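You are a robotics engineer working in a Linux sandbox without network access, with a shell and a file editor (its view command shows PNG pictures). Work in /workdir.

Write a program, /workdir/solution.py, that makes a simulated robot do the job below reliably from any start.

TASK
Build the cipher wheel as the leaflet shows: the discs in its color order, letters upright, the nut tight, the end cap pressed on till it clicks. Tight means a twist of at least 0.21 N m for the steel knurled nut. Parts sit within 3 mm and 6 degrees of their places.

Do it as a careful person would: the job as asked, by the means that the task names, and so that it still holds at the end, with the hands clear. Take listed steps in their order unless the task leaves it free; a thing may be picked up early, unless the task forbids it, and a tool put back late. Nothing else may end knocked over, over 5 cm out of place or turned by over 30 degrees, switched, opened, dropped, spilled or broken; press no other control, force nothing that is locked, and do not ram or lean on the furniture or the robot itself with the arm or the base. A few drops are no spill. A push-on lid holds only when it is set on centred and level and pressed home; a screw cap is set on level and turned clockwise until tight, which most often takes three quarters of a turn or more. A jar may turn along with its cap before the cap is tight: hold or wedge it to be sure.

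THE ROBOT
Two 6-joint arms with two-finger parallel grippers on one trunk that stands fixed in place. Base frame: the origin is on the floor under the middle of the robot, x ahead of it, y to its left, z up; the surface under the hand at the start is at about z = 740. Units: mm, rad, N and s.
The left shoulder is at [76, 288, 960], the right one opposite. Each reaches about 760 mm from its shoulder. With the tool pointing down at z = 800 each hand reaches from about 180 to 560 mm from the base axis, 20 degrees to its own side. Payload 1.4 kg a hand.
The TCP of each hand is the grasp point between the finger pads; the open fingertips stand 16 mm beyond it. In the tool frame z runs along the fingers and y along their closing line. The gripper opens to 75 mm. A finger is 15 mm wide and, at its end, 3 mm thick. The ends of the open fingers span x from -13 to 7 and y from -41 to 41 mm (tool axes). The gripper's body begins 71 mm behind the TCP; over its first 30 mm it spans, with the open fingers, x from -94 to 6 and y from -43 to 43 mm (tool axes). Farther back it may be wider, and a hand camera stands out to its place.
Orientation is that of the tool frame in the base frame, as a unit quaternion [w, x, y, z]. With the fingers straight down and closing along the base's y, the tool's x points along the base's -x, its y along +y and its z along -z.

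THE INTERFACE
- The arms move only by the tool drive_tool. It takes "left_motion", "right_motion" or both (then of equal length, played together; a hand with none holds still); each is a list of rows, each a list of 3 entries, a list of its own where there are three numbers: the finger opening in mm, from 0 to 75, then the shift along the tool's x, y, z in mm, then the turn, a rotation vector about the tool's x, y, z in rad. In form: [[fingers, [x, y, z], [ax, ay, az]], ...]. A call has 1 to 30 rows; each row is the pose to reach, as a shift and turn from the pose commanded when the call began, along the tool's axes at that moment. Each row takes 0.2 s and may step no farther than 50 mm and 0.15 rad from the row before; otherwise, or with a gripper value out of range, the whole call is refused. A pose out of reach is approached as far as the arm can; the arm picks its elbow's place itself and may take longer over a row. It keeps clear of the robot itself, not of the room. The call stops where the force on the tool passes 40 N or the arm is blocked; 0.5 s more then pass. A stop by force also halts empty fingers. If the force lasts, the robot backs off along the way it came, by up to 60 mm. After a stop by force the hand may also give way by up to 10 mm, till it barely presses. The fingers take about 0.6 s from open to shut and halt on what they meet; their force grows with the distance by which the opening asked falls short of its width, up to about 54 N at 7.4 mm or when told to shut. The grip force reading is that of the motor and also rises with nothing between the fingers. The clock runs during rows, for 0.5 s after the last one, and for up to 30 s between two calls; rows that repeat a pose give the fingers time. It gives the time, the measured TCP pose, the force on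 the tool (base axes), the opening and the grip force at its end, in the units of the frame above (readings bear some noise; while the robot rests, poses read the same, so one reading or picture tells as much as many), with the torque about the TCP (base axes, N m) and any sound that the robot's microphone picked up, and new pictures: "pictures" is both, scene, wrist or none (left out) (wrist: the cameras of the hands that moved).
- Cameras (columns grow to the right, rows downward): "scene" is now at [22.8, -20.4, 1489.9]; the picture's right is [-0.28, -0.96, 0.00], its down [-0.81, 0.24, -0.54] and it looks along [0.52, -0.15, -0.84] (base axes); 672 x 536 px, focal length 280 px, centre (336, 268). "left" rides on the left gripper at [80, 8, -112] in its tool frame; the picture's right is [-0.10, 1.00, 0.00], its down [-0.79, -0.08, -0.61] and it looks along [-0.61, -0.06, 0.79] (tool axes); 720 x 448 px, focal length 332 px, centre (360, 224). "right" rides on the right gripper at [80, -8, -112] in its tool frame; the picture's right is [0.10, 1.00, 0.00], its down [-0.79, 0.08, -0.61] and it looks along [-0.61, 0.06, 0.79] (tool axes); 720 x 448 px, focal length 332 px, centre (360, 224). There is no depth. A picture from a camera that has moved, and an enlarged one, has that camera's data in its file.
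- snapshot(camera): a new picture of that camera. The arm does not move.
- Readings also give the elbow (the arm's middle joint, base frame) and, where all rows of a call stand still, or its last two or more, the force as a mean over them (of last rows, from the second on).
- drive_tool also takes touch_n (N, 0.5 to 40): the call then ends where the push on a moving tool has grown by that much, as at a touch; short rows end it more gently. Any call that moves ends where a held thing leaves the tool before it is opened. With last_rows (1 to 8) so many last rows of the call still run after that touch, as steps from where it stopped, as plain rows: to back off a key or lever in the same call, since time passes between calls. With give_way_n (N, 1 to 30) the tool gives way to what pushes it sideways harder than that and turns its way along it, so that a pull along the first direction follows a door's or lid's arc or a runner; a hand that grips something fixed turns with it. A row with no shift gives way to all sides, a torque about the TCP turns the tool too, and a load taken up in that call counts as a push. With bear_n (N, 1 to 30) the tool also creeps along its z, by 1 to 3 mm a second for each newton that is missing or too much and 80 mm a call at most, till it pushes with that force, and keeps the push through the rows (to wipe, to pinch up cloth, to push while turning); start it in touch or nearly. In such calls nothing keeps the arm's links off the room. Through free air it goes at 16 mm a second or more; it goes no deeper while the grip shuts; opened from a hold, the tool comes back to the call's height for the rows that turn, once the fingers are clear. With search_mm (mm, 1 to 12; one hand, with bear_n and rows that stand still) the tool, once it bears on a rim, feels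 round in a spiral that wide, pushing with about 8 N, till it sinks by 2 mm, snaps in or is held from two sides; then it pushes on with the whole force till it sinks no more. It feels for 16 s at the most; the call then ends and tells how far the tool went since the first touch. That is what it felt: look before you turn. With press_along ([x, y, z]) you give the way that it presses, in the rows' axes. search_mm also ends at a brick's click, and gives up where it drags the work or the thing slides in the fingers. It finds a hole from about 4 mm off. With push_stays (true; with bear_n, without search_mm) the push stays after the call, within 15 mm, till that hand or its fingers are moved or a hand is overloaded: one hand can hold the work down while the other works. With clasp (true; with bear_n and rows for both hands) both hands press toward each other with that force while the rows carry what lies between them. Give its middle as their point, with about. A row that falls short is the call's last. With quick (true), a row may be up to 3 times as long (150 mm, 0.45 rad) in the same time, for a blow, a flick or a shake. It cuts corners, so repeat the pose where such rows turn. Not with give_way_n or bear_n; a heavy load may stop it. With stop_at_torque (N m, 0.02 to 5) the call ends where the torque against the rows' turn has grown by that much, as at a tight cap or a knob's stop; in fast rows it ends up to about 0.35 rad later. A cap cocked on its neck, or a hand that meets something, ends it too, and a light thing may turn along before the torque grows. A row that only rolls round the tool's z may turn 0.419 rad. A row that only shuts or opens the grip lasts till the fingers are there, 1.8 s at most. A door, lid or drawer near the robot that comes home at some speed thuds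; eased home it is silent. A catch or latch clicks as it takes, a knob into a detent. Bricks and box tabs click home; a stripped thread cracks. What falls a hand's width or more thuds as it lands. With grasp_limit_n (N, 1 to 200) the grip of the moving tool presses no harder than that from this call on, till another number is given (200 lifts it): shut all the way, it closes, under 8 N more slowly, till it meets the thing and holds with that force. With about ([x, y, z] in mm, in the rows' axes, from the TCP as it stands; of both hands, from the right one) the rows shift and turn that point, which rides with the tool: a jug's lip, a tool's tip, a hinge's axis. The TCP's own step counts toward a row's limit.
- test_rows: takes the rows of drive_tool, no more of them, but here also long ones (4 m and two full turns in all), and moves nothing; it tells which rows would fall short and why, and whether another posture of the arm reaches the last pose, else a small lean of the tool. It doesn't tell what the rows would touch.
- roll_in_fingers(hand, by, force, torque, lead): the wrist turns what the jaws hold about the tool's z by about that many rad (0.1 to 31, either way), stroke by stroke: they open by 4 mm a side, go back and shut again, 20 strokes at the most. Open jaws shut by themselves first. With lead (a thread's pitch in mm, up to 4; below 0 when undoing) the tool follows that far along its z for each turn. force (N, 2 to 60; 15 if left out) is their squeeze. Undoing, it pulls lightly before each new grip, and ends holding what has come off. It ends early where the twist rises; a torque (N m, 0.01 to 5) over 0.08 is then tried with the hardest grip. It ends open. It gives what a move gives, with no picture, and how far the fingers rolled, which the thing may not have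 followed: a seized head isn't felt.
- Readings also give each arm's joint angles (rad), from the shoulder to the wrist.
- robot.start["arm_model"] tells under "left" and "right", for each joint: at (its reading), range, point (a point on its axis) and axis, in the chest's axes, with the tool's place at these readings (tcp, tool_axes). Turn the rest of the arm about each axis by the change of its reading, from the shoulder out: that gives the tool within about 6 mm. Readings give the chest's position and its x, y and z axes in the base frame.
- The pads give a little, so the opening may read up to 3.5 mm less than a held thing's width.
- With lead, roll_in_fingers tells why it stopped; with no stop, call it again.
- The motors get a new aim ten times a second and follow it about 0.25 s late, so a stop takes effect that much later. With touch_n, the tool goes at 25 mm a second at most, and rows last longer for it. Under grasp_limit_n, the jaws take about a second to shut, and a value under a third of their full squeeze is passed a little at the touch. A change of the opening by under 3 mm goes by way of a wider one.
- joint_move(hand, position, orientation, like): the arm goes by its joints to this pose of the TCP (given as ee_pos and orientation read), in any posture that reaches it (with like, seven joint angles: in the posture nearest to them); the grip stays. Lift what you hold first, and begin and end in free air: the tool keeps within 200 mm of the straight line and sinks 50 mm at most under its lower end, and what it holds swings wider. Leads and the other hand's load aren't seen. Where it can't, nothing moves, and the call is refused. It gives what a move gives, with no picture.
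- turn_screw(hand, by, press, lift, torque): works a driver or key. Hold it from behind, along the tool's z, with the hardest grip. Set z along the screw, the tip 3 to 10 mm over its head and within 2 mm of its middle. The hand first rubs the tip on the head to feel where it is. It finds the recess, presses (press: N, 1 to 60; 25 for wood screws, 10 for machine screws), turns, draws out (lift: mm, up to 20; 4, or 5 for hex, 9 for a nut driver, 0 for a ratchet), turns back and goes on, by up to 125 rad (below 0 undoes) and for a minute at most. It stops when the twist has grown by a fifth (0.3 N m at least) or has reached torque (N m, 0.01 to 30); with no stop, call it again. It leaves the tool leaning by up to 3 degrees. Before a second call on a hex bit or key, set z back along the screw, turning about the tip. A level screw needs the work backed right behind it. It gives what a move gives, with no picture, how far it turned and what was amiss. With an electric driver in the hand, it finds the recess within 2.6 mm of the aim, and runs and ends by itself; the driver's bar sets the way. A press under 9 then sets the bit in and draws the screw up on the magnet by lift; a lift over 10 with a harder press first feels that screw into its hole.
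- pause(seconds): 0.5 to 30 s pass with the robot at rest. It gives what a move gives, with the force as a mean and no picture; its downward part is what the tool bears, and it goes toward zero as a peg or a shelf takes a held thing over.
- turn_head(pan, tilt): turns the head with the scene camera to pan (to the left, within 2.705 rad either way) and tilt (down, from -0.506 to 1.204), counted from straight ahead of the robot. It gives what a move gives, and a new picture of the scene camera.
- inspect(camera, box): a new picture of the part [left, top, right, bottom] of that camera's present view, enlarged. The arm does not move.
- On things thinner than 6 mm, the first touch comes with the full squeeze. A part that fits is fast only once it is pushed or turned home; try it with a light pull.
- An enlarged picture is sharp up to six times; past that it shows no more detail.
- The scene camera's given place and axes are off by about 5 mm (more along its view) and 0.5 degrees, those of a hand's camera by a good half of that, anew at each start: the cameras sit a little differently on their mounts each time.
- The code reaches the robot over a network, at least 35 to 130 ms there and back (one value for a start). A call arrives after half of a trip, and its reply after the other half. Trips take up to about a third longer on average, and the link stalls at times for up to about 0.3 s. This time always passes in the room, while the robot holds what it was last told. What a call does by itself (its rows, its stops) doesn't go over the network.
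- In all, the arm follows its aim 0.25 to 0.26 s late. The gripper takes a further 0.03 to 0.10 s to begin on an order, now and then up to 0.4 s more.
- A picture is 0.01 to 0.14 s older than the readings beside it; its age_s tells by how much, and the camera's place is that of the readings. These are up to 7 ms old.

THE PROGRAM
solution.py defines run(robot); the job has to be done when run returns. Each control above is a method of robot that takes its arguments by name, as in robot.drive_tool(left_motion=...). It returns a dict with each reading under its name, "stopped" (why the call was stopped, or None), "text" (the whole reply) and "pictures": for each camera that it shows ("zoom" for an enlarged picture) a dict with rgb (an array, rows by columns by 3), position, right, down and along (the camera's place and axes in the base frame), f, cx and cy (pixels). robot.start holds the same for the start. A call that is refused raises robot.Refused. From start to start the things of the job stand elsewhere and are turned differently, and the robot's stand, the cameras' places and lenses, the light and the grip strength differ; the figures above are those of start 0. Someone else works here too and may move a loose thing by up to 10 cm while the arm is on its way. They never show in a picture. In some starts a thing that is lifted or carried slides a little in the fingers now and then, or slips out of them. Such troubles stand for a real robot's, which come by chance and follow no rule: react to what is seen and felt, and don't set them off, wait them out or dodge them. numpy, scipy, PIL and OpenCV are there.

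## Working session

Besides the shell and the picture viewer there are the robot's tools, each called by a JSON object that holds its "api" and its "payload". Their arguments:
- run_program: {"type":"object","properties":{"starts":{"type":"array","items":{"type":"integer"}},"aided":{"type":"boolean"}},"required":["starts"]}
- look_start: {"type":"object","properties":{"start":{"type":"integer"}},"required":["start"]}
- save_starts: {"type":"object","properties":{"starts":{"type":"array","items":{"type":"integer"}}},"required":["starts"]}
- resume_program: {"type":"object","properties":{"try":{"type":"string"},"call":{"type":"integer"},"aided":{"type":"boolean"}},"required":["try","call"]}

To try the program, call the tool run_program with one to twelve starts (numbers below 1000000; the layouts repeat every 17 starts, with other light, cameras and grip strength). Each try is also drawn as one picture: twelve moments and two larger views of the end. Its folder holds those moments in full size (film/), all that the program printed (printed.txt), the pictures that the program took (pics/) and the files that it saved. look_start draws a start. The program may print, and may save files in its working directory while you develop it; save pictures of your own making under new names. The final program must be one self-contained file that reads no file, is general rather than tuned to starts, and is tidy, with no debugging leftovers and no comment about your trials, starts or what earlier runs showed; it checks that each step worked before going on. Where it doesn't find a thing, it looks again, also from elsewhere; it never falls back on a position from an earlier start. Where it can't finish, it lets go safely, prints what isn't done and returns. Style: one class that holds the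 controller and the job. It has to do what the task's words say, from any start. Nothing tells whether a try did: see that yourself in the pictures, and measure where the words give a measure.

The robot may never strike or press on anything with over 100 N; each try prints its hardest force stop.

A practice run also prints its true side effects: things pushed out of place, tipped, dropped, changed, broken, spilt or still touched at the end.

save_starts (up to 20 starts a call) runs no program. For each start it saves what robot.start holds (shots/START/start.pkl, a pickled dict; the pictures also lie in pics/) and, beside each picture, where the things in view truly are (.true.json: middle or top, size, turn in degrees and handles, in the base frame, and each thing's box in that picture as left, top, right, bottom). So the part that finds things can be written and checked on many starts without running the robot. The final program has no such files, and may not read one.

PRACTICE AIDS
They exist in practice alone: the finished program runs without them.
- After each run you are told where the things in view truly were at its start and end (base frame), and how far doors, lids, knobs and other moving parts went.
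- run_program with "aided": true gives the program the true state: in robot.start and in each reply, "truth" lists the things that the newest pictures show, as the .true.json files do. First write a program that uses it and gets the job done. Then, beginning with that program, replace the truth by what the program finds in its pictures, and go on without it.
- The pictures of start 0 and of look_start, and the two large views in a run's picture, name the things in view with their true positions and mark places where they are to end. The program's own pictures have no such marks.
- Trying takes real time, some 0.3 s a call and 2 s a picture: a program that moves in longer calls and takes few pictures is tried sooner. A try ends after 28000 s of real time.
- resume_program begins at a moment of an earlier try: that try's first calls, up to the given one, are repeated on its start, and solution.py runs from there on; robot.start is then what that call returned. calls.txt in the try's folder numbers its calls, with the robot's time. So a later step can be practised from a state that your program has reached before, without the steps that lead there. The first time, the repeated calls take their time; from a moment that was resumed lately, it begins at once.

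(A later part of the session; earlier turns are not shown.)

```bash
cd /workdir && cat src/e_job.py | sed -n 1,420p
```

```text
# ---------------------------------------------------------------- the job

TILTS = np.arange(-10, 41, 5) * DEGREE
STROKE_TILTS = np.arange(0, 31, 5) * DEGREE
TURNS = np.arange(-180, 180, 10) * DEGREE
# Where a part is tried, in turn, around the place at which it seems to go in.
OFFSETS = np.vstack([np.zeros((2, 3)), circle(0, 0, 3, np.array([0, 3, 1, 4, 2, 5]) * math.pi / 3)])
SURE, TRIES = 0.22, 4


def make_thing(name, solids, width=0.0, opening=0.0, tip=0.0, seat=0.0, **more):
    """A thing of the job. It is grasped with the fingertips at the height tip, where it is width wide.

    On the foot it belongs at x. Its underside meets the foot at the height entry, is let go at lowest,
    after it has been lowered by fall, and ends at seat.
    """
    usual = {"place": None, "last_place": None, "misses": [], "slot": None, "x": 0.0, "entry": AXLE_TOP, "lowest": seat, "rise": 44,
             "tilt": 26 * DEGREE}
    thing = SimpleNamespace(name=name, solids=solids, width=width, opening=opening, tip=tip, seat=seat, **usual | more)
    thing.fall = thing.entry + 18 - thing.lowest
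    return thing


def first_good(plans):
    """The first of the plans that costs little, or else the cheapest; None if there is none."""
    tried = []
    for plan in filter(None, plans):
        tried.append(plan)
        if plan.cost < 6:
            break
    return min(tried, key=lambda plan: plan.cost, default=None)


class CipherWheelBuilder:
    def __init__(self, robot):
        self.robot, self.state, self.random = robot, robot.start, np.random.default_rng(0)
        self.arms = [SimpleNamespace(name=name, side=side, lean=np.eye(3), shift=np.zeros(3), camera=None,
                                     opening=75.0, held=None, grip=None, grasp=None, parked=False)
                     for name, side in SIDE.items()]
        self.foot = make_thing("foot", foot_solids(), 7.8, 50, 85, rise=20)
        self.holder = make_thing("post holder", [])
        self.discs = [make_thing(f"{colour} disc", [DISC._replace(colour=colour)], 47, 66, 2.5, seat,
                                 lowest=max(seat, DISC_RELEASE))
                      for colour, seat in zip(DISC_ORDER, PLATE_TOP + DISC_HEIGHT * np.arange(len(DISC_ORDER)))]
        self.posts = [make_thing(f"{name} post", list(POST), 13, 30, 83, POST_SEAT, entry=PLATE_TOP, tilt=31 * DEGREE,
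                                 slot=sign * HOLDER_SPAN, x=sign * POST_SPAN)
                      for name, sign in (("first", 1), ("second", -1))]
        self.bridge = make_thing("bridge", [BRIDGE], 23, 45, 2, BRIDGE_SEAT)
        self.nut = make_thing("nut", [NUT], 28, 50, 3, THREAD_TOP)
        self.cap = make_thing("end cap", [CAP], 14.4, 40, 5, CAP_SEAT)
        self.built, self.nut_height, self.heard = [], THREAD_TOP, ""
        self.clutter, self.table, self.surveyed, self.calibrated = np.zeros((0, 3)), None, False, False
        self.update_models()

    # ---- the map

    def update_models(self):
        self.holder.solids = holder_solids([post.slot for post in self.posts if post.slot])
        self.foot.solids = foot_solids([disc.solids[0].colour for disc in self.discs if disc in self.built],
                                       [post.x for post in self.posts if post in self.built], self.bridge in self.built,
                                       self.nut_height if self.nut in self.built else None, self.cap in self.built)

    def loose_things(self):
        """The things that stand on the table by themselves, the larger ones first."""
        things = [self.foot, self.holder, self.bridge, *self.discs, self.nut, self.cap]
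        return [thing for thing in things if thing not in self.built and all(arm.held is not thing for arm in self.arms)]

    def slot_place(self, slot):
        return frame(to_world(self.holder.place, [slot, 0, HOLDER.high - TENON]), axes=self.holder.place.axes)

    def place_of(self, part):
        return self.slot_place(part.slot) if part.slot else part.place

    def seat_of(self, part, height):
        return frame(to_world(self.foot.place, [part.x, 0, height]), axes=self.foot.place.axes)

    def obstacles(self, without=None):
        points = np.vstack([self.clutter] + [to_world(thing.place, surface_points(thing.solids))
                                             for thing in self.loose_things() if thing.place])
        if without is None or self.place_of(without) is None:
            return points
        local = to_local(self.place_of(without), points)
        return points[np.all([solid_distance(solid, local) > 1 for solid in without.solids], axis=0)]

    def vacant(self, origins, thing):
        """Those origins at which the thing would not overlap another one."""
        for other in self.loose_things():
            if other is not thing and other.place:
                distance = solid_distance(other.solids[0], to_local(other.place, origins))
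                origins = origins[distance > thing.solids[0].size[-1] - 8]
        return origins

    def set_place(self, thing, seen, earlier):
        """Stands the thing on the map's table; of two like ends, the same one stays in front."""
        yaw = yaw_of(seen)
        if earlier:
            yaw = yaw_of(earlier) + wrapped(yaw - yaw_of(earlier), math.pi)
        thing.place = frame([*seen.origin[:2], TABLE], yaw)

    # ---- moving

    def tool(self, arm):
        w, x, y, z = self.state[arm.name + "_orientation"]
        return frame(self.state[arm.name + "_ee_pos"] + arm.shift,
                     axes=arm.lean @ Rotation.from_quat([x, y, z, w]).as_matrix())

    def pose(self, arm):
        return pose_of(arm, self.tool(arm))

    def gap(self, arm):
        return self.state[arm.name + "_finger_gap"]

    def tip_height(self, arm):
        return to_world(self.tool(arm), FINGERTIPS)[:, 2].min() - TABLE

    def held_place(self, arm):
        tool = self.tool(arm)
        return frame(to_world(tool, arm.grip.origin), axes=tool.axes @ arm.grip.axes)

    def drive(self, arm, rows, look=False, **options):
        """Plays the rows (opening, shift, turn) and returns why they were stopped, if they were."""
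        rows = [[float(opening), list(map(float, shift)), list(map(float, turn))] for opening, shift, turn in rows]
        self.state = self.robot.drive_tool(**{arm.name + "_motion": rows}, pictures="wrist" if look else "none", **options)
        self.heard += str(self.state.get("heard") or "")
        arm.opening, arm.parked = rows[-1][0], False
        if arm.held and self.gap(arm) < arm.held.width - 4:
            lost, arm.held = arm.held, None
            raise RuntimeError(f"the {lost.name} has slipped out of the fingers")
        return self.state["stopped"]

    def move(self, arm, *corners, opening=None, then=None, speed=40, look=False, **options):
        """Goes through the poses at that opening; then is the opening to end with."""
        opening = arm.opening if opening is None else opening
        start = self.pose(arm)
        poses = eased(np.array([start, *corners]), speed)
        for first in range(0, len(poses), 18):
            chunk, axes = poses[first:first + 18], axes_of(start)
            turns = Rotation.from_matrix(axes.T @ axes_of(chunk)).as_rotvec()
            rows = [(opening, shift, turn) for shift, turn in zip((chunk - start)[:, :3] @ arm.lean.T @ axes, turns)]
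            last = first + 18 >= len(poses)
            if last and (look or then is not None):
                rows.append((opening if then is None else then, *rows[-1][1:]))
            stopped = self.drive(arm, rows, look and last, **options)
            if stopped:
                raise RuntimeError(f"the {arm.name} arm was stopped on its way ({stopped})")
            start = chunk[-1]
            if np.linalg.norm(self.tool(arm).origin - start[:3]) > 25:
                raise RuntimeError(f"the {arm.name} arm does not get where it is sent")

    def travel(self, arm, goal, opening=None, look=True):
        for other in self.arms:
            if other is not arm:
                self.park(other)
        self.go_round(arm, goal, opening, look)

    def go_round(self, arm, goal, opening, look):
        vias = plan_route(arm, self.pose(arm), goal, self.obstacles(), self.random)
        self.move(arm, *vias, goal, opening=opening, look=look)

    def park(self, arm):
        """Takes the hand to its side, out of the head's view; with no map yet, close by the shoulder."""
        if arm.parked:
            return
        corners = [np.r_[shoulder_of(arm) + [radius * math.cos(yaw), radius * math.sin(yaw), -10], yaw, 0, 0]
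                   for radius, yaw in zip([170] * 4, np.linspace(bearing_of(arm, self.tool(arm).origin),
                                                                 arm.side * 55 * DEGREE, 4))]
        if self.table is None:
            self.move(arm, *corners)
        else:
            self.go_round(arm, corners[-1], None, False)
        arm.parked = True

    def feel_down(self, arm, depth, force, look=False):
        """Lowers the tool by depth at the most, and tells whether it has touched something."""
        down = self.tool(arm).axes.T @ arm.lean @ -UP
        steps = np.linspace(0, depth, min(30, math.ceil(max(depth, 1) / 5)) + 1)[1:]
        return bool(self.drive(arm, [(arm.opening, down * step, np.zeros(3)) for step in steps], look, touch_n=force))

    def set_fingers(self, arm, opening, look=False, **options):
        self.drive(arm, [(opening, np.zeros(3), np.zeros(3))], look, **options)

    # ---- looking

    def survey(self):
        """Finds the loose things and the clutter around them with the head camera."""
        for arm in self.arms:
            self.park(arm)
        pan = 0.0 if self.table is None or self.foot.place else self.random.uniform(-0.3, 0.3)
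        self.state = self.robot.turn_head(pan=pan, tilt=1.08)
        wide = make_view(self.state["pictures"]["scene"])
        bare = table_mask(wide)
        self.table = table_outline(wide, bare)
        origins = grid(np.arange(180, 720, 3), spread(540, 3), [TABLE])
        origins = origins[depth_inside(self.table, origins) > -5]
        views = [self.zoom(wide, origins[abs(origins[:, 1] - y) < 150]) for y in (260, -170)]
        earlier = [(thing, thing.place) for thing in self.loose_things()]
        for thing, _ in earlier:
            thing.place = None
        for thing, place in earlier:
            found = [seen for view in views for seen in search_table(view, thing.solids, self.vacant(origins, thing))]
            if place:
                found.append(SimpleNamespace(origin=place.origin, axes=place.axes, match=1.5 * SURE))
            for seen in found:
                doubts = sum(np.linalg.norm((seen.origin - miss)[:2]) < 20 for miss in thing.misses)
                seen.match *= 0.6 ** (doubts + bool(place and np.linalg.norm(seen.origin - place.origin) > 130))
            best = max(found, key=lambda seen: seen.match, default=None)
            if best and best.match > SURE:
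                self.set_place(thing, best, place)
                paint_solids(bare, wide, thing.solids, thing.place, 1, 3)
                for view in views:
                    paint_solids(view.clear, view, thing.solids, best, 0, 1)
        self.clutter = clutter_points(wide, bare, self.table)

    def zoom(self, wide, points, factor=3.2):
        """An enlarged picture of that stretch of the table; the dark floor would spoil its exposure."""
        size, pixels = np.array(wide.clear.shape[::-1]), project(wide, points)
        half = size / factor / 2
        middle = np.clip([pixels[:, 0].mean(), pixels[:, 1].max() + 6 - half[1]], half, size - half)
        box = [int(value) for value in np.r_[middle - half, middle + half]]
        return make_view(self.robot.inspect(camera="scene", box=box)["pictures"]["zoom"])

    def hand_view(self, arm, doubt=0.7):
        """The hand camera's picture, set right for the arm's errors, with the hand and its load marked as hidden.

        It also measures how the load sits in the fingers.
        """
        view, tool = self.plain_hand_view(arm)
        if arm.held:
            hide_hand(view, tool, self.gap(arm) / 2, front_only=True)
            view.screens = [(thing.solids, thing.place) for thing in (self.foot, self.holder) if thing.place]
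            guess = frame(to_world(tool, arm.grasp.origin), axes=tool.axes @ arm.grasp.axes)
            seen = fit_held(view, tool, arm.held.solids, guess, doubt)
            arm.grip, view.screens = frame(to_local(tool, seen.origin), axes=tool.axes.T @ seen.axes), []
            if seen.slid:
                arm.grasp = arm.grip
            paint_solids(view.clear, view, arm.held.solids, seen, 0, 2)
        hide_hand(view, tool, self.gap(arm) / 2)
        return view

    def plain_hand_view(self, arm):
        pictures = self.state["pictures"]
        if arm.name not in pictures:
            pictures.update(self.robot.snapshot(camera=arm.name)["pictures"])
        view, tool = make_view(pictures[arm.name]), self.tool(arm)
        if arm.camera:
            view.origin, view.axes = to_world(tool, arm.camera.origin), tool.axes @ arm.camera.axes
        return view, tool

    def sight(self, arm, thing, reach, rise=4.0, lean=None):
        """Measures a standing thing with the hand camera, looking wider if it has been moved. Returns the view."""
        view = self.hand_view(arm)
        lean = lean or (1.5 if thing is self.foot else 0.7) * DEGREE
        seen = locate(view, thing.solids, thing.place, reach, rise, lean)
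        if seen.match < 1.5 * SURE:
            origins = self.vacant(thing.place.origin + grid(spread(135, 3), spread(135, 3), [0]), thing)
            for start in search_table(view, thing.solids, origins, 2):
                self.set_place(start, start, thing.place)
                seen = max(seen, locate(view, thing.solids, start.place, 6, 4, lean), key=lambda place: place.match)
        if seen.match < SURE:
            thing.misses.append(thing.place.origin)
            raise RuntimeError(f"the {thing.name} is not where it was seen")
        self.level(arm, view, seen, turned(np.cross(seen.axes[:, 2], UP)) if thing is self.foot else np.eye(3))
        self.set_place(thing, seen, thing.place)
        return view

    def level(self, arm, view, seen, turn):
        """Corrects the arm's lean by turn, and its height so that what it has seen stands on the table."""
        pivot = self.tool(arm).origin
        rise = (TABLE - (pivot + turn @ (seen.origin - pivot))[2]) * UP
        for place in (view, seen):
            place.origin, place.axes = pivot + turn @ (place.origin - pivot) + rise, turn @ place.axes
        arm.lean, arm.shift = turn @ arm.lean, arm.shift + rise

    def viewpoint(self, arm, point, unrest=0.0):
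        """A pose from which the hand camera sees the point; unrest varies the choice."""
        poses = holding_poses(point + 160 * UP, bearing_of(arm, point) + spread(60, 10) * DEGREE, TILTS[TILTS >= 0])
        poses[:, :2] -= (50 + 200 * poses[:, 4:5]) * np.c_[np.cos(poses[:, 3]), np.sin(poses[:, 3])]
        costs = holding_costs(arm, poses, -15, 75, self.obstacles())
        return poses[np.argmin(costs + unrest * self.random.random(len(costs)))]

    def look_at(self, point, unrest=0.0):
        """Takes the nearer hand's camera to where it sees the point, and returns that arm."""
        arm = min(self.arms, key=lambda arm: radius_of(arm, point))
        self.travel(arm, self.viewpoint(arm, point, unrest), 75)
        return arm

    def require(self, thing):
        """Searches the table with the hand cameras for a thing that the head has not found."""
        points = grid([300, 460], [-200, 0, 200, 360], [TABLE])
        if thing.last_place:
            points = points[np.argsort(np.linalg.norm(points - thing.last_place.origin, axis=1))]
        for point in points:
            if thing.place:
                return
            view = self.hand_view(self.look_at(point))
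            origins = self.vacant(point + grid(spread(170, 3), spread(170, 3), [0]), thing)
            best = max(search_table(view, thing.solids, origins), key=lambda seen: seen.match, default=None)
            if best and best.match > 2 * SURE:
                self.set_place(thing, best, None)
        if not thing.place:
            raise RuntimeError(f"the {thing.name} is not to be seen")

    def confirm_seated(self, part, arm=None):
        """Looks, from more than one side if need be, whether the part sits on the foot, and notes it if so."""
        self.built.append(part)
        self.update_models()
        solids, seated = moved(part.solids, part.seat, part.x), False
        try:
            for look in range(3):
                arm = arm if arm and not look else self.look_at(self.foot.place.origin + 60 * UP, 3 * look)
                view = self.sight(arm, self.foot, 14 if look else 8)
                view.screens = [(self.foot.solids, self.foot.place)]
                colour = shown_colour(view, solids[0], self.foot.place) if part in self.discs else 1
                seated = showing(view, solids, self.foot.place) * colour > SURE
                if seated:
                    break
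        finally:
            if not seated:
                self.built.remove(part)
                self.update_models()
        return seated

    def measure_errors(self, arm):
        """Finds the camera's place by the fingertips, and returns the arm's lean and shift as judged by the foot."""
        for attempt in range(3):
            self.travel(arm, self.viewpoint(arm, self.foot.place.origin, 3 * attempt), 75)
            view, tool = self.plain_hand_view(arm)
            tips = fit_fingertips(view, tool, self.gap(arm) / 2)
            if tips.quality < 0.5:
                continue
            arm.camera = frame(to_local(frame(tips.origin, axes=tool.axes), view.origin), axes=tool.axes.T @ view.axes)
            view = self.hand_view(arm)
            plate = locate(view, [PLATE], self.foot.place, 45, 16, 4 * DEGREE)
            seen = locate(view, self.foot.solids, plate, 8, 8, 3 * DEGREE)
            if seen.match > 1.5 * SURE:
                lean = self.foot.place.axes @ seen.axes.T
                return lean, self.foot.place.origin - tool.origin - lean @ (seen.origin - tool.origin)
        raise RuntimeError(f"the {arm.name} camera does not show the foot and the fingertips")

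    def calibrate(self):
        """Brings both hands into line with the head's map. That counts only if the foot has stayed put meanwhile."""
        before = self.foot.place
        errors = [self.measure_errors(arm) for arm in self.arms]
        self.survey()
        corners = outline(PLATE, 0)[0]
        if not self.foot.place or abs(to_world(self.foot.place, corners) - to_world(before, corners)).max() > 5:
            raise RuntimeError("the foot has been moved")
        for arm, (lean, shift) in zip(self.arms, errors):
            arm.lean, arm.shift = lean, shift
        self.calibrated = True

    # ---- choosing hand and pose

    def holds(self, arm, part, place, rise, opening):
        """The poses in which the arm could hold the part at that place, and their costs, by tilt and yaw."""
        yaws = yaw_of(place) + (np.array([0, math.pi]) if part is self.bridge else TURNS)
        bearing = bearing_of(arm, place.origin)
        poses = holding_poses(place.origin + part.tip * UP, bearing + wrapped(yaws - bearing), TILTS)
        costs = holding_costs(arm, poses, rise, opening, self.obstacles(part))
        return poses.reshape(len(TILTS), -1, 6), costs.reshape(len(TILTS), -1)

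    def plan_transfer(self, part, target, rise, most_tilt):
        """The best arm to bring the part to the target, and its pose for taking it; None if there is none."""
        best = SimpleNamespace(cost=np.inf)
        for arm in self.arms:
            take_poses, take = self.holds(arm, part, self.place_of(part), part.rise, part.opening)
            _, put = self.holds(arm, part, target, rise, part.width + 12)
            costs = take[:, :, None] + put[:, None, :] + 0.5 * arm.parked
            costs[TILTS > most_tilt] = np.inf
            if part is self.foot:
                costs[:, ~np.eye(len(TURNS), dtype=bool)] = np.inf
            tilt, yaw, _ = np.unravel_index(costs.argmin(), costs.shape)
            if costs.min() < best.cost:
                best = SimpleNamespace(cost=costs.min(), arm=arm, take=take_poses[tilt, yaw])
        return best if best.cost < np.inf else None

    def plan_assembly(self, part):
        return self.plan_transfer(part, self.seat_of(part, part.lowest), part.fall, part.tilt)

    def free_places(self, part, carrier, site):
        """Free places for the part from where it can be taken to the foot's site, the best first."""
        spots = grid(np.arange(260, 560, 10), np.arange(-340, 440, 10), [TABLE])
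        size, builder = np.hypot(*(part.solids[0].size + (0,))[:2]), min(self.arms, key=lambda a: radius_of(a, site.origin))
        taken = np.vstack([self.obstacles(part), to_world(site, surface_points(self.foot.solids))])
        room = cKDTree(taken[:, :2]).query(spots[:, :2])[0] - size
        headroom = cKDTree(taken).query(spots + 130 * UP)[0]
        costs = 10 * (shortfall(room, 40) + shortfall(headroom, 90) + shortfall(depth_inside(self.table, spots) - size, 40))
        costs += np.maximum(radius_of(carrier, spots) - 490, 0) / 20 + np.maximum(radius_of(builder, spots) - 450, 0) / 20
        costs += np.linalg.norm(spots - (part.place or part.last_place).origin, axis=1) / 1000
        for _ in range(6):
            spot = spots[costs.argmin()]
            costs[np.linalg.norm(spots - spot, axis=1) < 40] = np.inf
            yield frame(spot, bearing_of(carrier, spot))

    def plan_site(self):
        """The place for the foot from which the arms reach it and the parts best, and the parts that are in its way."""
        here = self.foot.place
        sites = np.vstack([here.origin, grid(np.arange(280, 520, 10), spread(200, 10), [TABLE])])
        radii = np.array([radius_of(arm, sites) for arm in self.arms])
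        costs = np.linalg.norm(sites - here.origin, axis=1) / 150 + 2.0 * (np.arange(len(sites)) > 0)
        costs += (np.maximum(radii - 470, 0) / 80).sum(0) + np.maximum(radii.min(0) - 460, 0) / 25 + 20 * (radii.min(0) > 505)
        plate = PLATE._replace(high=200)
        blocking = {}
        for thing in self.loose_things()[1:]:
            points = to_world(thing.place, surface_points(thing.solids[:1]))
            room = solid_distance(plate, (points - sites[:, None]) @ here.axes).min(1)
            direct = np.any([(radius < 520) & (radius_of(arm, thing.place.origin) < 575)
                             for arm, radius in zip(self.arms, radii)], axis=0)
            blocking[thing.name] = room < 14
            if thing is self.holder:
                costs[1:] += 100 * shortfall(room[1:], 40)
                costs += 20 * ~direct
            else:
                costs += 1.5 * (blocking[thing.name] | ~direct)
        fixed = self.clutter[self.clutter[:, 2] < TABLE + 20]
        room = cKDTree(fixed[:, :2]).query(sites[1:, :2])[0] - math.hypot(*PLATE.size)
        costs[1:] += 10 * shortfall(room, 20) + 100 * shortfall(depth_inside(self.table, sites[1:]), 90)
        best = costs.argmin()
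```

```bash
cd /workdir && cat src/e_job.py | sed -n 420,810p
```

```text
        best = costs.argmin()
        return frame(sites[best], axes=here.axes), [t for t in self.loose_things()[2:] if best and blocking[t.name][best]]

    # ---- handling

    def take(self, part, planner):
        """Grasps and lifts the part as the planner says, planning anew if it lies elsewhere. Returns the arm."""
        for _ in range(4):
            plan = planner()
            if plan is None:
                return None
            arm, before = plan.arm, self.place_of(part)
            self.travel(arm, raised(plan.take, part.rise), part.opening)
            self.sight(arm, self.holder if part.slot else part, 18)
            if np.linalg.norm(self.place_of(part).origin - before.origin) < 15:
                self.grasp(arm, part, plan.take)
                return arm
        raise RuntimeError(f"the {part.name} does not stay in its place")

    def grasp_pose(self, part, planned):
        place, yaw = self.place_of(part), planned[3]
        if part is self.bridge:
            yaw += wrapped(yaw_of(place) - yaw, math.pi)
        return holding_poses(place.origin + part.tip * UP, [yaw], [planned[4]])[0]

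    def grasp(self, arm, part, planned):
        above = min(max(solid.high for solid in part.solids) - part.tip + 8, part.rise)
        self.move(arm, raised(self.grasp_pose(part, planned), above))
        flat = part.tip < 10
        for force in (4, 8):
            height = self.tip_height(arm)
            touched = self.feel_down(arm, height + 8 if flat else height - part.tip, force, look=True)
            height = self.tip_height(arm)
            if height < (6 if flat else part.tip + 6):
                break
        else:
            raise RuntimeError(f"the fingers do not get down beside the {part.name}")
        if flat and touched:
            arm.shift = arm.shift - height * UP
        self.sight(arm, self.holder if part.slot else part, 5, 0.5 if flat and touched else 3)
        step = self.grasp_pose(part, planned) - self.pose(arm)
        if np.linalg.norm(step[:2]) > 12:
            raise RuntimeError(f"the {part.name} has been moved")
        self.move(arm, self.pose(arm) + step * [1, 1, 1, 1, 0, 0] + np.r_[0, 0, flat, 0, 0, 0], then=0, grasp_limit_n=200)
        if abs(self.gap(arm) - part.width) > 2.5:
            raise RuntimeError(f"the fingers have not closed on the {part.name}")
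        tool, place = self.tool(arm), self.place_of(part)
        arm.grip = arm.grasp = frame(to_local(tool, place.origin) * [1, 0, 1], axes=tool.axes.T @ place.axes)
        arm.held, part.last_slot, part.last_place, part.slot, part.place = part, part.slot, place, None, None
        self.update_models()
        self.move(arm, raised(self.pose(arm), 42 if part is self.foot else 28), speed=15, look=True)
        if part is not self.foot:
            self.hand_view(arm, 1.6)
            arm.grasp = arm.grip

    def carrying_pose(self, arm, target, yaw):
        """The tool pose near that yaw which has the held part upright at the target."""
        turn = yaw + math.pi / 2 - math.atan2(arm.grip.axes[1, 1], arm.grip.axes[1, 0])
        if is_angular(arm.held.solids):
            turn += wrapped(yaw_of(target) - turn, math.pi)
        axes = turned(turn * UP) @ arm.grip.axes.T
        return pose_of(arm, frame(target.origin - axes @ arm.grip.origin, axes=axes))

    def plan_putting(self, arm, target, rise):
        """The best yaw of the tool for lowering the held part by rise to the target; None if it is out of reach."""
        now = self.pose(arm)[3]
        yaws = [now] if arm.held is self.foot else bearing_of(arm, target.origin) + TURNS
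        poses = np.array([self.carrying_pose(arm, target, yaw) for yaw in yaws])
        costs = holding_costs(arm, poses, rise, arm.held.width + 12, self.obstacles()) + 0.1 * abs(poses[:, 3] - now)
        if costs.min() == np.inf:
            return None
        return SimpleNamespace(cost=costs.min(), yaw=poses[costs.argmin(), 3], target=target)

    def release(self, arm, rise):
        part, arm.held = arm.held, None
        self.set_fingers(arm, part.width + (7 if part in self.posts else 16))
        self.move(arm, raised(self.pose(arm), rise), speed=25, look=True)

    def put_down(self, arm, targets):
        """Sets the held part down at the first of the targets that suits the arm."""
        part = arm.held
        plan = first_good(self.plan_putting(arm, target, 30) for target in targets)
        if plan is None:
            raise RuntimeError(f"there is no place to set the {part.name} down")
        target = plan.target
        self.travel(arm, raised(self.carrying_pose(arm, target, plan.yaw), 30), look=False)
        for force in (10, 14) if part is self.foot else (4, 8):
            self.feel_down(arm, self.held_place(arm).origin[2] - target.origin[2] + 14, force)
            if self.held_place(arm).origin[2] < target.origin[2] + 8:
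                break
        if part in self.posts:
            part.slot = part.last_slot
            self.update_models()
        else:
            self.set_place(part, self.held_place(arm), part.last_place)
        self.release(arm, 62 if part is self.foot else part.rise)
        self.sight(arm, self.holder if part.slot else part, 12)

    def put_aside(self, arm, site):
        """Sets the held part down where it is handy for the foot's site; a post goes back into its holder."""
        part = arm.held
        if part in self.posts:
            self.put_down(arm, [self.slot_place(part.last_slot)])
        else:
            self.put_down(arm, self.free_places(part, arm, site))

    def drag_out(self, part):
        """Slides a flat part away from the robot's stand, with the shut fingers on its top."""
        top, choices = part.solids[0].high * UP, []
        for arm in self.arms:
            poses = holding_poses(part.place.origin + top, bearing_of(arm, part.place.origin) + TURNS, TILTS)
            costs = holding_costs(arm, poses, part.rise, 0, self.obstacles(part))
            choices.append((costs.min(), arm, poses[costs.argmin()]))
        cost, arm, pose = min(choices, key=lambda choice: choice[0])
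        if cost == np.inf:
            raise RuntimeError(f"the {part.name} is out of reach")
        self.travel(arm, raised(pose, part.rise), 40)
        self.sight(arm, part, 18)
        self.move(arm, raised(holding_poses(part.place.origin + top, pose[3:4], pose[4:5])[0], 12), opening=0)
        self.feel_down(arm, 25, 4)
        self.move(arm, self.pose(arm) + [45, 0, -5, 0, 0, 0], speed=10)
        part.place.origin[0] += 45
        self.move(arm, raised(self.pose(arm), part.rise), opening=40, look=True)
        self.sight(arm, part, 18)

    def relay(self, part, site):
        """Moves a part to a free place that is handy for the foot's site."""
        def planner():
            carrier = min(self.arms, key=lambda arm: radius_of(arm, part.place.origin))
            return first_good(self.plan_transfer(part, target, part.rise, TILTS[-1])
                              for target in self.free_places(part, carrier, site))

        arm = self.take(part, planner)
        if arm:
            self.put_aside(arm, site)
        elif part.place.origin[0] < STAND_FRONT + 130:
            self.drag_out(part)
        else:
            raise RuntimeError(f"the {part.name} is out of reach")

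    def peek(self, arm, part, plan):
        """Takes the held part to the foot, but so far aside that the camera still sees the axle's tip."""
        above = raised(self.carrying_pose(arm, plan.target, plan.yaw), part.fall)
        ahead, left = turned(above[3] * UP).T[:2]
        aside = [0 * left] if part in self.posts else [-(part.solids[0].size[0] + 5) * ahead]
        if part is self.bridge:
            aside = [25 * left, -25 * left]
        poses = above + np.pad(aside, ((0, 0), (0, 3)))
        self.travel(arm, poses[reach_margin(arm, poses).argmax()])
        self.sight(arm, self.foot, 14)

    def line_up(self, arm, part, yaw, offset):
        """Brings the held part, by eye, just above where it goes in, or beside that by the offset."""
        for look in range(7):
            target, here = self.seat_of(part, part.entry + 6), self.pose(arm)
            target.origin += offset
            step = self.carrying_pose(arm, target, yaw) - here
            if abs(step[3:] * [is_angular(part.solids), 1, 1]).max() < (1.5 + 0.5 * look) * DEGREE:
                step = np.r_[target.origin - self.held_place(arm).origin, 0, 0, 0]
                if -4 < step[2] < 2.5:
                    step[2] = 0
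                    if look and np.linalg.norm(step) < 0.7 + 0.15 * look:
                        return
            self.move(arm, here + step, speed=20, look=True)
            self.sight(arm, self.foot, 6, lean=0.3 * DEGREE)

    def lower_in(self, arm, part):
        """Lowers the held part by feel, and tells whether it has gone in."""
        for force in (5, 9):
            height = self.held_place(arm).origin[2] - TABLE
            self.feel_down(arm, height - part.lowest + 6 * (part.lowest == part.seat), force)
            miss = self.held_place(arm).origin - self.seat_of(part, part.lowest).origin
            if miss[2] < 4:
                return np.hypot(*miss[:2]) < 12
        return False

    def press_cap(self, arm):
        for force in (14, 22, 30):
            if "snap" not in self.heard:
                self.feel_down(arm, force + 10, force)
        if "snap" not in self.heard:
            raise RuntimeError("the end cap does not click")

    # ---- the steps

    def get_ready(self):
        """Calibrates both hands and sets the foot where they reach it."""
        self.empty_hands()
        if not self.calibrated:
            self.calibrate()
        for thing in self.loose_things():
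            self.require(thing)
        site, in_the_way = self.plan_site()
        for part in in_the_way:
            self.relay(part, site)
        if np.linalg.norm(site.origin - self.foot.place.origin) > 10:
            arm = self.take(self.foot, lambda: self.plan_transfer(
                self.foot, frame(site.origin, axes=self.foot.place.axes), 62, TILTS[-1]))
            if arm is None:
                raise RuntimeError("the foot is out of reach")
            self.put_down(arm, [frame(site.origin, axes=self.foot.last_place.axes)])

    def fetch(self, part):
        """Returns the arm that holds the part, ready to take it to the foot."""
        for arm in self.arms:
            if arm.held is part and self.plan_putting(arm, self.seat_of(part, part.lowest), part.fall):
                return arm
        self.empty_hands()
        self.require(self.holder if part.slot else part)
        if part in self.posts and not any(post in self.built for post in self.posts):
            self.order_posts()
        arm = self.take(part, lambda: self.plan_assembly(part))
        if arm is None and not part.slot:
            self.relay(part, self.foot.place)
            arm = self.take(part, lambda: self.plan_assembly(part))
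        if arm is None:
            raise RuntimeError(f"no hand reaches both the {part.name} and the foot")
        return arm

    def add(self, part):
        lost = part.last_place and not (part.place or part.slot or any(arm.held for arm in self.arms))
        if lost and self.confirm_seated(part):
            return
        arm, self.heard = self.fetch(part), ""
        plan = self.plan_putting(arm, self.seat_of(part, part.lowest), part.fall)
        if plan is None:
            raise RuntimeError(f"the {arm.name} hand does not reach the foot with the {part.name}")
        self.peek(arm, part, plan)
        for offset in OFFSETS:
            self.line_up(arm, part, plan.yaw, offset)
            if self.lower_in(arm, part):
                break
            self.move(arm, raised(self.pose(arm), TABLE + part.entry + 8 - self.held_place(arm).origin[2]), speed=15)
        else:
            raise RuntimeError(f"the {part.name} does not go on")
        if part is self.cap:
            self.press_cap(arm)
        self.release(arm, max(40, part.fall - 6))
        if not self.confirm_seated(part, arm):
            raise RuntimeError(f"the {part.name} is not seen in its place")

    def order_posts(self):
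        """The first post is the nearer one in the holder and goes into the farther hole."""
        arm = min(self.arms, key=lambda arm: radius_of(arm, self.holder.place.origin))
        first, second = self.posts
        if first.slot and second.slot:
            if radius_of(arm, self.place_of(first).origin) > radius_of(arm, self.place_of(second).origin):
                first.slot, second.slot = second.slot, first.slot
        if radius_of(arm, self.seat_of(first, 0).origin) < radius_of(arm, self.seat_of(second, 0).origin):
            first.x, second.x = second.x, first.x

    def stroke_poses(self, yaws, tilts):
        return holding_poses(self.foot.place.origin + (NUT_SEAT + 5) * UP, yaws, tilts, PAD * UP)

    def plan_strokes(self):
        """The arm, tilt and range of yaws that turn the nut fastest."""
        best = SimpleNamespace(time=np.inf)
        obstacles = self.obstacles(self.foot)
        for arm in self.arms:
            yaws = bearing_of(arm, self.foot.place.origin) + spread(100, 5) * DEGREE
            for tilt in STROKE_TILTS:
                poses = self.stroke_poses(yaws, [tilt])
                runs, count = ndimage.label((reach_margin(arm, poses) > 5) & (clearance(poses, obstacles, 44) > 8))
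                for run in range(1, count + 1):
                    span = yaws[runs == run]
                    time = 3.5 / (np.ptp(span) + 1e-3) + (2.8 if tilt else 1.0) + tilt + 0.1 * arm.parked
                    if time < best.time and np.ptp(span) > 0.5:
                        best = SimpleNamespace(time=time, arm=arm, tilt=tilt, first=span[-1], last=span[0])
        if best.time == np.inf:
            raise RuntimeError("no hand can turn the nut")
        return best

    def turn_about_axle(self, plan, angle, opening, **options):
        axis = self.tool(plan.arm).axes.T @ UP if plan.tilt else -UP
        angles = np.linspace(0, angle, math.ceil(abs(angle) / (0.14 if plan.tilt else 0.4)) + 1)
        rows = [(opening, np.zeros(3), axis * turn) for turn in angles]
        return self.drive(plan.arm, rows, about=(PAD * UP).tolist(), **options)

    def open_round_nut(self, plan, yaw):
        """Opens the fingers, turns them back to the yaw and centres them on the nut."""
        self.turn_about_axle(plan, yaw - self.pose(plan.arm)[3], 44, look=True)
        self.sight(plan.arm, self.foot, 6)
        self.move(plan.arm, self.stroke_poses([yaw], [plan.tilt])[0])

    def tighten(self):
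        """Runs the nut down in strokes with a light grip, then twists it tight with a hard one."""
        plan = self.plan_strokes()
        arm = plan.arm
        poses = self.stroke_poses(np.linspace(plan.last, plan.first, 9), STROKE_TILTS)
        entry = poses[holding_costs(arm, poses, 30, 44, self.obstacles(self.foot)).argmin()]
        self.travel(arm, raised(entry, 30), 50)
        self.sight(arm, self.foot, 14)
        self.move(arm, self.stroke_poses([entry[3]], [entry[4]])[0], speed=15)
        self.move(arm, self.stroke_poses([entry[3]], [plan.tilt])[0], speed=25)
        for _ in range(round(9 * 2 * math.pi / (plan.first - plan.last))):
            self.open_round_nut(plan, plan.first)
            stopped = self.turn_about_axle(plan, plan.last - plan.first, 0, grasp_limit_n=12, stop_at_torque=0.12)
            descent = NUT_LEAD * (plan.first - self.pose(arm)[3]) / (2 * math.pi)
            self.nut_height = max(NUT_SEAT, self.nut_height - descent)
            self.update_models()
            if (stopped or self.nut_height == NUT_SEAT) and self.twist_tight(plan):
                break
        else:
            raise RuntimeError("the nut does not get tight")
        self.set_fingers(arm, 44)
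        self.move(arm, self.stroke_poses([self.pose(arm)[3]], [entry[4]])[0], speed=25)
        self.move(arm, raised(self.pose(arm), 30), speed=25, look=True)
        view = self.sight(arm, self.foot, 8)
        shown = max(np.arange(NUT_SEAT, THREAD_TOP + 1), key=lambda z: showing(view, moved([NUT], z), self.foot.place))
        if min(shown, self.nut_height) > NUT_SEAT + 2.5:
            raise RuntimeError("the nut sticks above the bridge")
        self.nut_height = NUT_SEAT
        self.update_models()

    def twist_tight(self, plan):
        """Twists the nut in small steps, leaning on it so that the foot stays put. Tells whether it is tight."""
        arm, twists = plan.arm, []
        self.open_round_nut(plan, min(plan.first, plan.last + 2.2))
        self.set_fingers(arm, 0, grasp_limit_n=200)
        self.move(arm, raised(self.pose(arm), -10), speed=10)
        while self.pose(arm)[3] > plan.last + 0.05 and len(twists) < 30:
            axis = self.tool(arm).axes.T @ UP
            self.drive(arm, [(0, np.zeros(3), -0.08 * axis)] * 3, about=(PAD * UP).tolist())
            twists.append(self.state[arm.name + "_moment"][2])
            if len(twists) >= 3 and np.median(twists[-3:]) > NUT_TWIST + WRIST_FRICTION + 0.08:
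                tight = True
                break
        else:
            tight = False
        self.move(arm, raised(self.pose(arm), 10), speed=10)
        return tight

    def back_off(self):
        """Opens the empty hands a little and lifts the hands clear of what they were working on."""
        for arm in self.arms:
            if arm.held is self.foot:
                self.put_down(arm, [self.foot.last_place])
            elif not arm.parked:
                if not arm.held:
                    self.set_fingers(arm, min(75, max(arm.opening, self.gap(arm) + 8)))
                self.move(arm, raised(self.pose(arm), 25), speed=15)

    def empty_hands(self):
        for arm in self.arms:
            if arm.held:
                self.put_aside(arm, self.foot.place)

    def withdraw(self):
        self.empty_hands()
        for arm in self.arms:
            self.park(arm)

    def attempt(self, title, action, tries):
        """Tries the action, with a fresh look at the table after each setback, and tells whether it is done."""
        for _ in range(tries):
            try:
                if not self.surveyed:
                    if self.table is not None:
                        self.back_off()
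                    self.survey()
                    if not self.foot.place:
                        raise RuntimeError("the foot is not to be seen")
                    self.surveyed = True
                action()
                return True
            except (RuntimeError, self.robot.Refused) as trouble:
                print(f"Trying to {title}: {trouble}.")
                self.surveyed = False
        return False

    def build(self):
        steps = [("set the foot within reach", self.get_ready)]
        steps += [(f"put on the {part.name}", partial(self.add, part))
                  for part in (*self.discs, *self.posts, self.bridge, self.nut)]
        steps += [("tighten the nut", self.tighten), ("press on the end cap", partial(self.add, self.cap))]
        while steps and self.attempt(*steps[0], TRIES):
            steps.pop(0)
        self.attempt("take the hands away", self.withdraw, 2)
        print("Not done: " + "; ".join(title for title, _ in steps) + "." if steps else "The cipher wheel is built.")


def run(robot):
    CipherWheelBuilder(robot).build()
```

```bash
cd /workdir && cat src/z_dev.py; cat src/d_plan.py
```

```text
# ================================================================ development logging
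import pickle, time, traceback, copy, os
np.set_printoptions(precision=1, suppress=True, linewidth=200)
DEV = SimpleNamespace(n=0, t=0.0, truth=[], b=None, pics={}, cpu=time.process_time())
def log(*a):
    with open('log.txt', 'a') as f: print('%3d %5.1f' % (DEV.n, DEV.t), *a, file=f)
def dump(name, obj):
    with open(name, 'ab') as f: pickle.dump(obj, f)
class Proxy:
    def __init__(s, robot): s.r = robot; s.start = robot.start; s.Refused = robot.Refused; s.keep('start', {}, robot.start)
    def keep(s, name, kw, r):
        DEV.t = r.get('t', DEV.t)
        if r.get('truth'): DEV.truth = r['truth']
        dump('log.pkl', (DEV.n, name, {k: v for k, v in r.items() if k != 'pictures'}, kw))
        if name == 'drive_tool':
            h = 'left' if 'left_motion' in kw else 'right'
            extra = [l for l in r['text'].split('\n') if not l.startswith(('t:', 'left_', 'right_', 'chest', 'head pan', 'stops so far', 'stopped', 'truth')) and 'joints allow' not in l]
            st = r['stopped']
            if st and 'changed by as much' in st: st = 'TOUCH ' + st[11:17]
            opts = {k: v for k, v in kw.items() if k in ('touch_n', 'search_mm', 'stop_at_torque')}
            log('     drive', h[0], len(kw[h + '_motion']), opts or '', np.array(r[h + '_ee_pos']), 'gap', r[h + '_finger_gap'], 'F', r[h + '_force'], 'M', r[h + '_moment'], st or '', [e[:200] for e in extra] or '')
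    def __getattr__(s, name):
        def call(**kw):
            r = getattr(s.r, name)(**kw); DEV.n += 1; s.keep(name, kw, r); return r
        return call
def pack(view):
    key = hash(view.rgb[::16, ::16].tobytes())
    if key not in DEV.pics:
        DEV.pics[key] = 'v%03d_%d.png' % (DEV.n, len(DEV.pics)); os.makedirs('views', exist_ok=True)
        cv2.imwrite('views/' + DEV.pics[key], np.uint8(view.rgb[..., ::-1] * 255 + .5), [cv2.IMWRITE_PNG_COMPRESSION, 1])
    return dict(file=DEV.pics[key], origin=view.origin.copy(), axes=view.axes.copy(), focal=view.focal, centre=view.centre, clear=np.packbits(view.clear), screens=[[plain(list(a)), b] for a, b in view.screens])
def plain(x):
    if isinstance(x, Solid): return ('Solid', tuple(x))
    if isinstance(x, list): return [plain(v) for v in x]
    return copy.deepcopy(x)
def spy(name, describe):
    inner = globals()[name]
    def outer(view, *a):
        t = time.process_time(); r = inner(view, *a)
        dump('views.pkl', (DEV.n, name, pack(view), [plain(v) for v in a if not isinstance(v, np.ndarray) or v.size < 50], plain(r), DEV.truth))
        log('   ', name, describe(r, *a), '%.1fs' % (time.process_time() - t))
        return r
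    globals()[name] = outer
def deg(v): return np.degrees(v)
spy('locate', lambda r, s, g, *a: '%s m %.2f q %.2f d %s yaw %.1f lean %s' % (s[0].colour, r.match, r.quality, r.origin - g.origin, deg(wrapped(yaw_of(r) - yaw_of(g))), deg(r.axes[:2, 2])))
spy('fit_held', lambda r, t, s, g, d: '%s m %.2f q %.2f d %s rot %s' % ('SLID' if r.slid else '', r.match, r.quality, (r.origin - g.origin) @ t.axes, deg(Rotation.from_matrix(r.axes @ g.axes.T).as_rotvec() @ t.axes)))
spy('fit_fingertips', lambda r, t, g: 'q %.2f %s' % (r.quality, to_local(t, r.origin)))
spy('showing', lambda r, *a: '%.2f' % r)
spy('search_table', lambda r, s, *a: s[0].colour + ' ' + ' '.join('%.2f@%d,%d' % (p.match, *p.origin[:2]) for p in sorted(r, key=lambda p: -p.match)[:2]))
def true_of(name, near):
    key = {'nut': 'knurled', 'first post': 'brass post', 'second post': 'brass post'}.get(name, name.replace(' disc', ' cipher'))
    c = [t for t in DEV.truth if key in t['name']]
    return min(c, key=lambda t: np.linalg.norm(np.subtract(t['centre'], near))) if c else None
def trace(name, after=None):
    inner = getattr(CipherWheelBuilder, name)
    def outer(self, *a, **k):
        names = [getattr(v, 'name') for v in a if hasattr(v, 'name')]
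        if not after: log('==' if name in ('add', 'tighten', 'get_ready', 'survey', 'relay', 'back_off') else ' -', name, *names)
        try: r = inner(self, *a, **k)
        except RuntimeError as e:
            if not getattr(e, 'told', 0): log('!!', name, e); e.told = 1
            raise
        if after: after(self, r, *a, **k)
        return r
    setattr(CipherWheelBuilder, name, outer)
def after_sight(self, r, arm, thing, *a, **k):
    if arm.held and thing is self.foot:
        est = self.held_place(arm).origin - self.seat_of(arm.held, 0).origin
        h, f = true_of(arm.held.name, self.held_place(arm).origin + 50 * UP), true_of('foot', 0)
        if h and f:
            y = f['yaw'] * DEGREE; y = yaw_of(self.foot.place) + wrapped(y - yaw_of(self.foot.place), math.pi)
            tr = np.subtract(h['centre'], f['centre']) - arm.held.x * np.array([math.cos(y), math.sin(y), 0]); tr[2] = h['foot_top_z'][0] - TABLE
            mid = to_world(self.held_place(arm), max(s.high for s in arm.held.solids) / 2 * UP) - self.seat_of(arm.held, 0).origin; mid[2] = est[2]
            log('    OVER est', est, 'true', tr, 'tilt', h['tilt'], 'ERR', mid - tr)
        else: log('    OVER est', est)
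def after_plan(self, r, *a):
    log('    plan', r and '%s cost %.1f tilt %.0f take yaw %.0f' % (r.arm.name, r.cost, deg(r.take[4]), deg(r.take[3])))
for name in ('add', 'tighten', 'get_ready', 'survey', 'relay', 'back_off', 'calibrate', 'grasp', 'put_down', 'line_up', 'lower_in', 'release', 'twist_tight', 'press_cap', 'confirm_seated', 'look_at', 'drag_out', 'peek'): trace(name)
trace('plan_putting', lambda s, r, *a: log('    put yaw', r and (round(deg(r.yaw)), round(float(r.cost), 1)))); trace('sight', after_sight); trace('plan_transfer', after_plan)
trace('plan_site', lambda s, r: log('    site', r[0].origin, 'from', s.foot.place.origin, [t.name for t in r[1]]))
trace('plan_strokes', lambda s, r: log('    strokes', r.arm.name, deg([r.tilt, r.first, r.last])))
trace('measure_errors', lambda s, r, arm: log('    lean', deg(Rotation.from_matrix(r[0]).as_rotvec()), 'shift', r[1]))
def run(robot):
    try:
        b = CipherWheelBuilder(Proxy(robot))
        if BUILT:
            b.built = [*b.discs, *b.posts, b.bridge, b.nut][:BUILT]
            for p in b.posts:
                if p in b.built: p.slot = None
            b.update_models()
            inner = b.add; b.add = lambda part: None if part in b.built else inner(part)
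            b.plan_site = lambda: (b.foot.place, [])
        b.build()
    except Exception:
        log(traceback.format_exc()); print(traceback.format_exc()[-600:])
    log('END cpu %.0f' % (time.process_time() - DEV.cpu))


# ---------------------------------------------------------------- planning

def axes_of(poses):
    return Rotation.from_euler("ZXY", poses[..., [3, 5, 4]] * [1, 1, -1]).as_matrix() * [-1, 1, -1]


def raised(poses, height):
    return poses + np.r_[0, 0, height, 0, 0, 0]


def shortfall(values, wanted):
    return np.maximum(1 - values / wanted, 0) ** 2


def shoulder_of(arm):
    return np.array([60, 300 * arm.side, 960]) + arm.shift


def radius_of(arm, points):
    return np.linalg.norm((points - shoulder_of(arm))[..., :2], axis=-1)


def bearing_of(arm, point):
    x, y, _ = point - shoulder_of(arm)
    return math.atan2(y, x)


def pose_of(arm, tool):
    yaw, side, tilt = Rotation.from_matrix(tool.axes * [-1, 1, -1]).as_euler("ZXY") * [1, 1, -1]
    bearing = bearing_of(arm, tool.origin)
    return np.r_[tool.origin, bearing + wrapped(yaw - bearing), tilt, side]


def reach_margin(arm, poses):
    """How far the poses are from the joints' limits and from the robot's body; below zero they are out of reach."""
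    upper, fore, crank = 264.0, math.hypot(245, 60), math.atan2(60, 245)
    axes = arm.lean.T @ axes_of(poses)
    x, _, z = np.moveaxis(axes, -1, 0)
    wrist = poses[:, :3] - shoulder_of(arm) - 166.3 * z - 44 * x
    radius, outward = np.hypot(wrist[:, 0], wrist[:, 1]), unit(wrist * [1, 1, 0])
    pitch = np.arctan2(-z[:, 2], (z * outward).sum(1))
    out, up = radius - 20 - 74 * np.cos(pitch), wrist[:, 2] + 74 * np.sin(pitch)
    span = np.hypot(out, up)
    shoulder = np.arctan2(out, up) - np.arccos(np.clip((upper ** 2 + span ** 2 - fore ** 2) / (2 * upper * span), -1, 1))
    elbow = math.pi + crank - np.arccos(np.clip((upper ** 2 + fore ** 2 - span ** 2) / (2 * upper * fore), -1, 1))
    under = -outward * np.sin(pitch)[:, None] - UP * np.cos(pitch)[:, None]
    roll = np.arctan2((np.cross(under, x) * z).sum(1), (under * x).sum(1))
    angles = np.minimum.reduce([1.536 - abs(pitch + math.pi / 2 - shoulder - elbow), 2.059 - abs(roll), 3.054 - elbow])
    hand = poses[:, None, :3] + HAND @ np.swapaxes(axes, 1, 2)
    stand = (hand - arm.shift - [STAND_FRONT, 0, STAND_TOP])[..., [0, 2]].max(2).min(1)
    column = np.maximum(((hand - shoulder_of(arm)) * outward[:, None]).sum(2) - 55, hand[..., 2] - 1030).min(1)
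    near = np.minimum(radius_of(arm, poses[:, :3]) - 150, poses[:, 0] - arm.shift[0] - 135)
    return np.minimum.reduce([505 - span, 200 * angles, near, stand, column])


def clearance(poses, obstacles, opening, held=(), grip=None):
    """For each pose, the least distance from the obstacle points to the hand and to the solids that it holds."""
    lowest = poses[:, 2].min() - 50 - (np.linalg.norm(grip.origin) + 20 if held else 0)
    near = (obstacles > np.r_[poses[:, :2].min(0) - 230, lowest]).all(1)
    near &= (obstacles[:, :2] < poses[:, :2].max(0) + 230).all(1)
    if not near.any():
        return np.full(len(poses), 99.0)
    local = np.float32(obstacles[near] - poses[:, None, :3]) @ np.float32(axes_of(poses))
    x, y, z = local[..., 0], abs(local[..., 1]), local[..., 2]
    finger_front = np.minimum(0.67 * z - 18.5, 1.5 * z + 13)
    finger_side = opening / 2 + np.maximum(6.2 - 0.2 * z, 2.5 - 0.46 * z)
    distances = [
        box_distance(np.maximum(0.8 * (finger_front - x), x - 7), np.maximum(opening / 2 - y, y - finger_side),
                     abs(z + 25) - 41),
        box_distance(abs(x + 43) - 51, y - 45, abs(z + 163) - 97),
        box_distance(abs(x - 59) - 53, y - 32, abs(z + 122) - 28)]
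    if held:
        local = np.float32(to_local(grip, local))
        distances += [solid_distance(solid, local) for solid in held]
    return np.minimum.reduce(distances).min(1)


def holding_poses(point, yaws, tilts, pad=PAD):
    """Tool poses, by tilt and yaw, with the pads on the upright through the point and the fingertips level with it."""
    angles = grid(tilts, yaws)
    poses = np.c_[np.zeros((len(angles), 3)), angles[:, ::-1], np.zeros(len(angles))]
    axes = axes_of(poses)
    poses[:, :3] = point - axes @ pad * [1, 1, 0] - (axes[:, 2] @ FINGERTIPS.T).min(1)[:, None] * UP
    return poses


def holding_costs(arm, poses, rise, opening, obstacles):
    """What speaks against coming down by rise to each pose: the arm's limits, the tilt and things close by."""
    margin = np.minimum(reach_margin(arm, poses), reach_margin(arm, raised(poses, rise)))
    roll = wrapped(poses[:, 3] - bearing_of(arm, poses[:, :3].mean(0)))
    costs = 3 * shortfall(margin, 25) + (poses[:, 4] / np.where(poses[:, 4] < 0, 0.12, 0.35)) ** 2 + 0.3 * roll ** 2
    possible = margin > 3
    if possible.any():
        room = [clearance(raised(poses[possible], height), obstacles, opening) for height in (0, rise / 2, rise)]
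        costs[possible] += 10 * shortfall(np.min(room, axis=0), 12)
    return np.where(possible, costs, np.inf)


def stride(steps):
    """The length of steps between poses, with turns counted as the time that they take."""
    return np.maximum(np.linalg.norm(steps[..., :3], axis=-1), 320 * np.linalg.norm(steps[..., 3:], axis=-1))


def plan_route(arm, start, goal, obstacles, random):
    """Two poses on the way from start to goal that keep the way short, within reach and clear of things."""
    held = arm.held.solids if arm.held else ()

    def cost_of(vias):
        corners = np.array([start, *vias, goal])
        run = np.r_[0, np.cumsum(stride(np.diff(corners, axis=0)))]
        at = np.linspace(0, run[-1], int(run[-1] / 16) + 2)
        poses = np.stack([np.interp(at, run, column) for column in corners.T], -1)
        room = clearance(poses, obstacles, arm.held.width if held else arm.opening, held, arm.grip)
        trouble = 30 * shortfall(room, 28) + 100 * shortfall(reach_margin(arm, poses), 5)
        return run[-1] * (1 + trouble.mean()), trouble.max()

    line = np.array([start + share * (goal - start) for share in (0.3, 0.7)])
    top, bottom = max(start[2], goal[2]), min(start[2], goal[2])
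    arc = line.copy()
    for pose, share in zip(arc, (0.3, 0.7)):
        radius, bearing = ((1 - share) * of(arm, start[:3]) + share * of(arm, goal[:3]) for of in (radius_of, bearing_of))
        pose[:2] = shoulder_of(arm)[:2] + radius * np.array([math.cos(bearing), math.sin(bearing)])
    options = [line, arc] + [np.array([raised(pose, top + extra - pose[2]) for pose in ends])
                             for ends in (line, arc, (start, goal)) for extra in (0, 30, 70, 120)]
    (cost, trouble), vias = min(((cost_of(option), option) for option in options), key=lambda pair: pair[0])
    for _ in range(150):
        if trouble < 0.5:
            break
        trial = vias + random.normal(size=(2, 6)) * [50, 50, 30, 0.15, 0, 0] * random.random((2, 1)) ** 2
        trial[:, 2] = np.maximum(trial[:, 2], bottom)
        trial_cost, trial_trouble = cost_of(trial)
        if trial_cost < cost:
            cost, trouble, vias = trial_cost, trial_trouble, trial
    return vias


def eased(corners, speed):
    """Poses one row apart through the corners, slow at both ends and at sharp bends."""
    poses, steps = [], np.diff(corners, axis=0)
    bends = (unit(steps[:-1, :3]) * unit(steps[1:, :3])).sum(1) < 0.85
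    for corner, step, slow_in, slow_out in zip(corners, steps, np.r_[True, bends], np.r_[bends, True]):
        for count in range(1, 100):
            pace = np.ones(count)
            pace[0], pace[-1] = (0.5 if slow_in else 1), (0.4 if slow_out else 1)
            if pace.sum() * speed >= stride(step):
                break
        poses += [corner + share * step for share in np.cumsum(pace) / pace.sum()]
    return np.array(poses)
```

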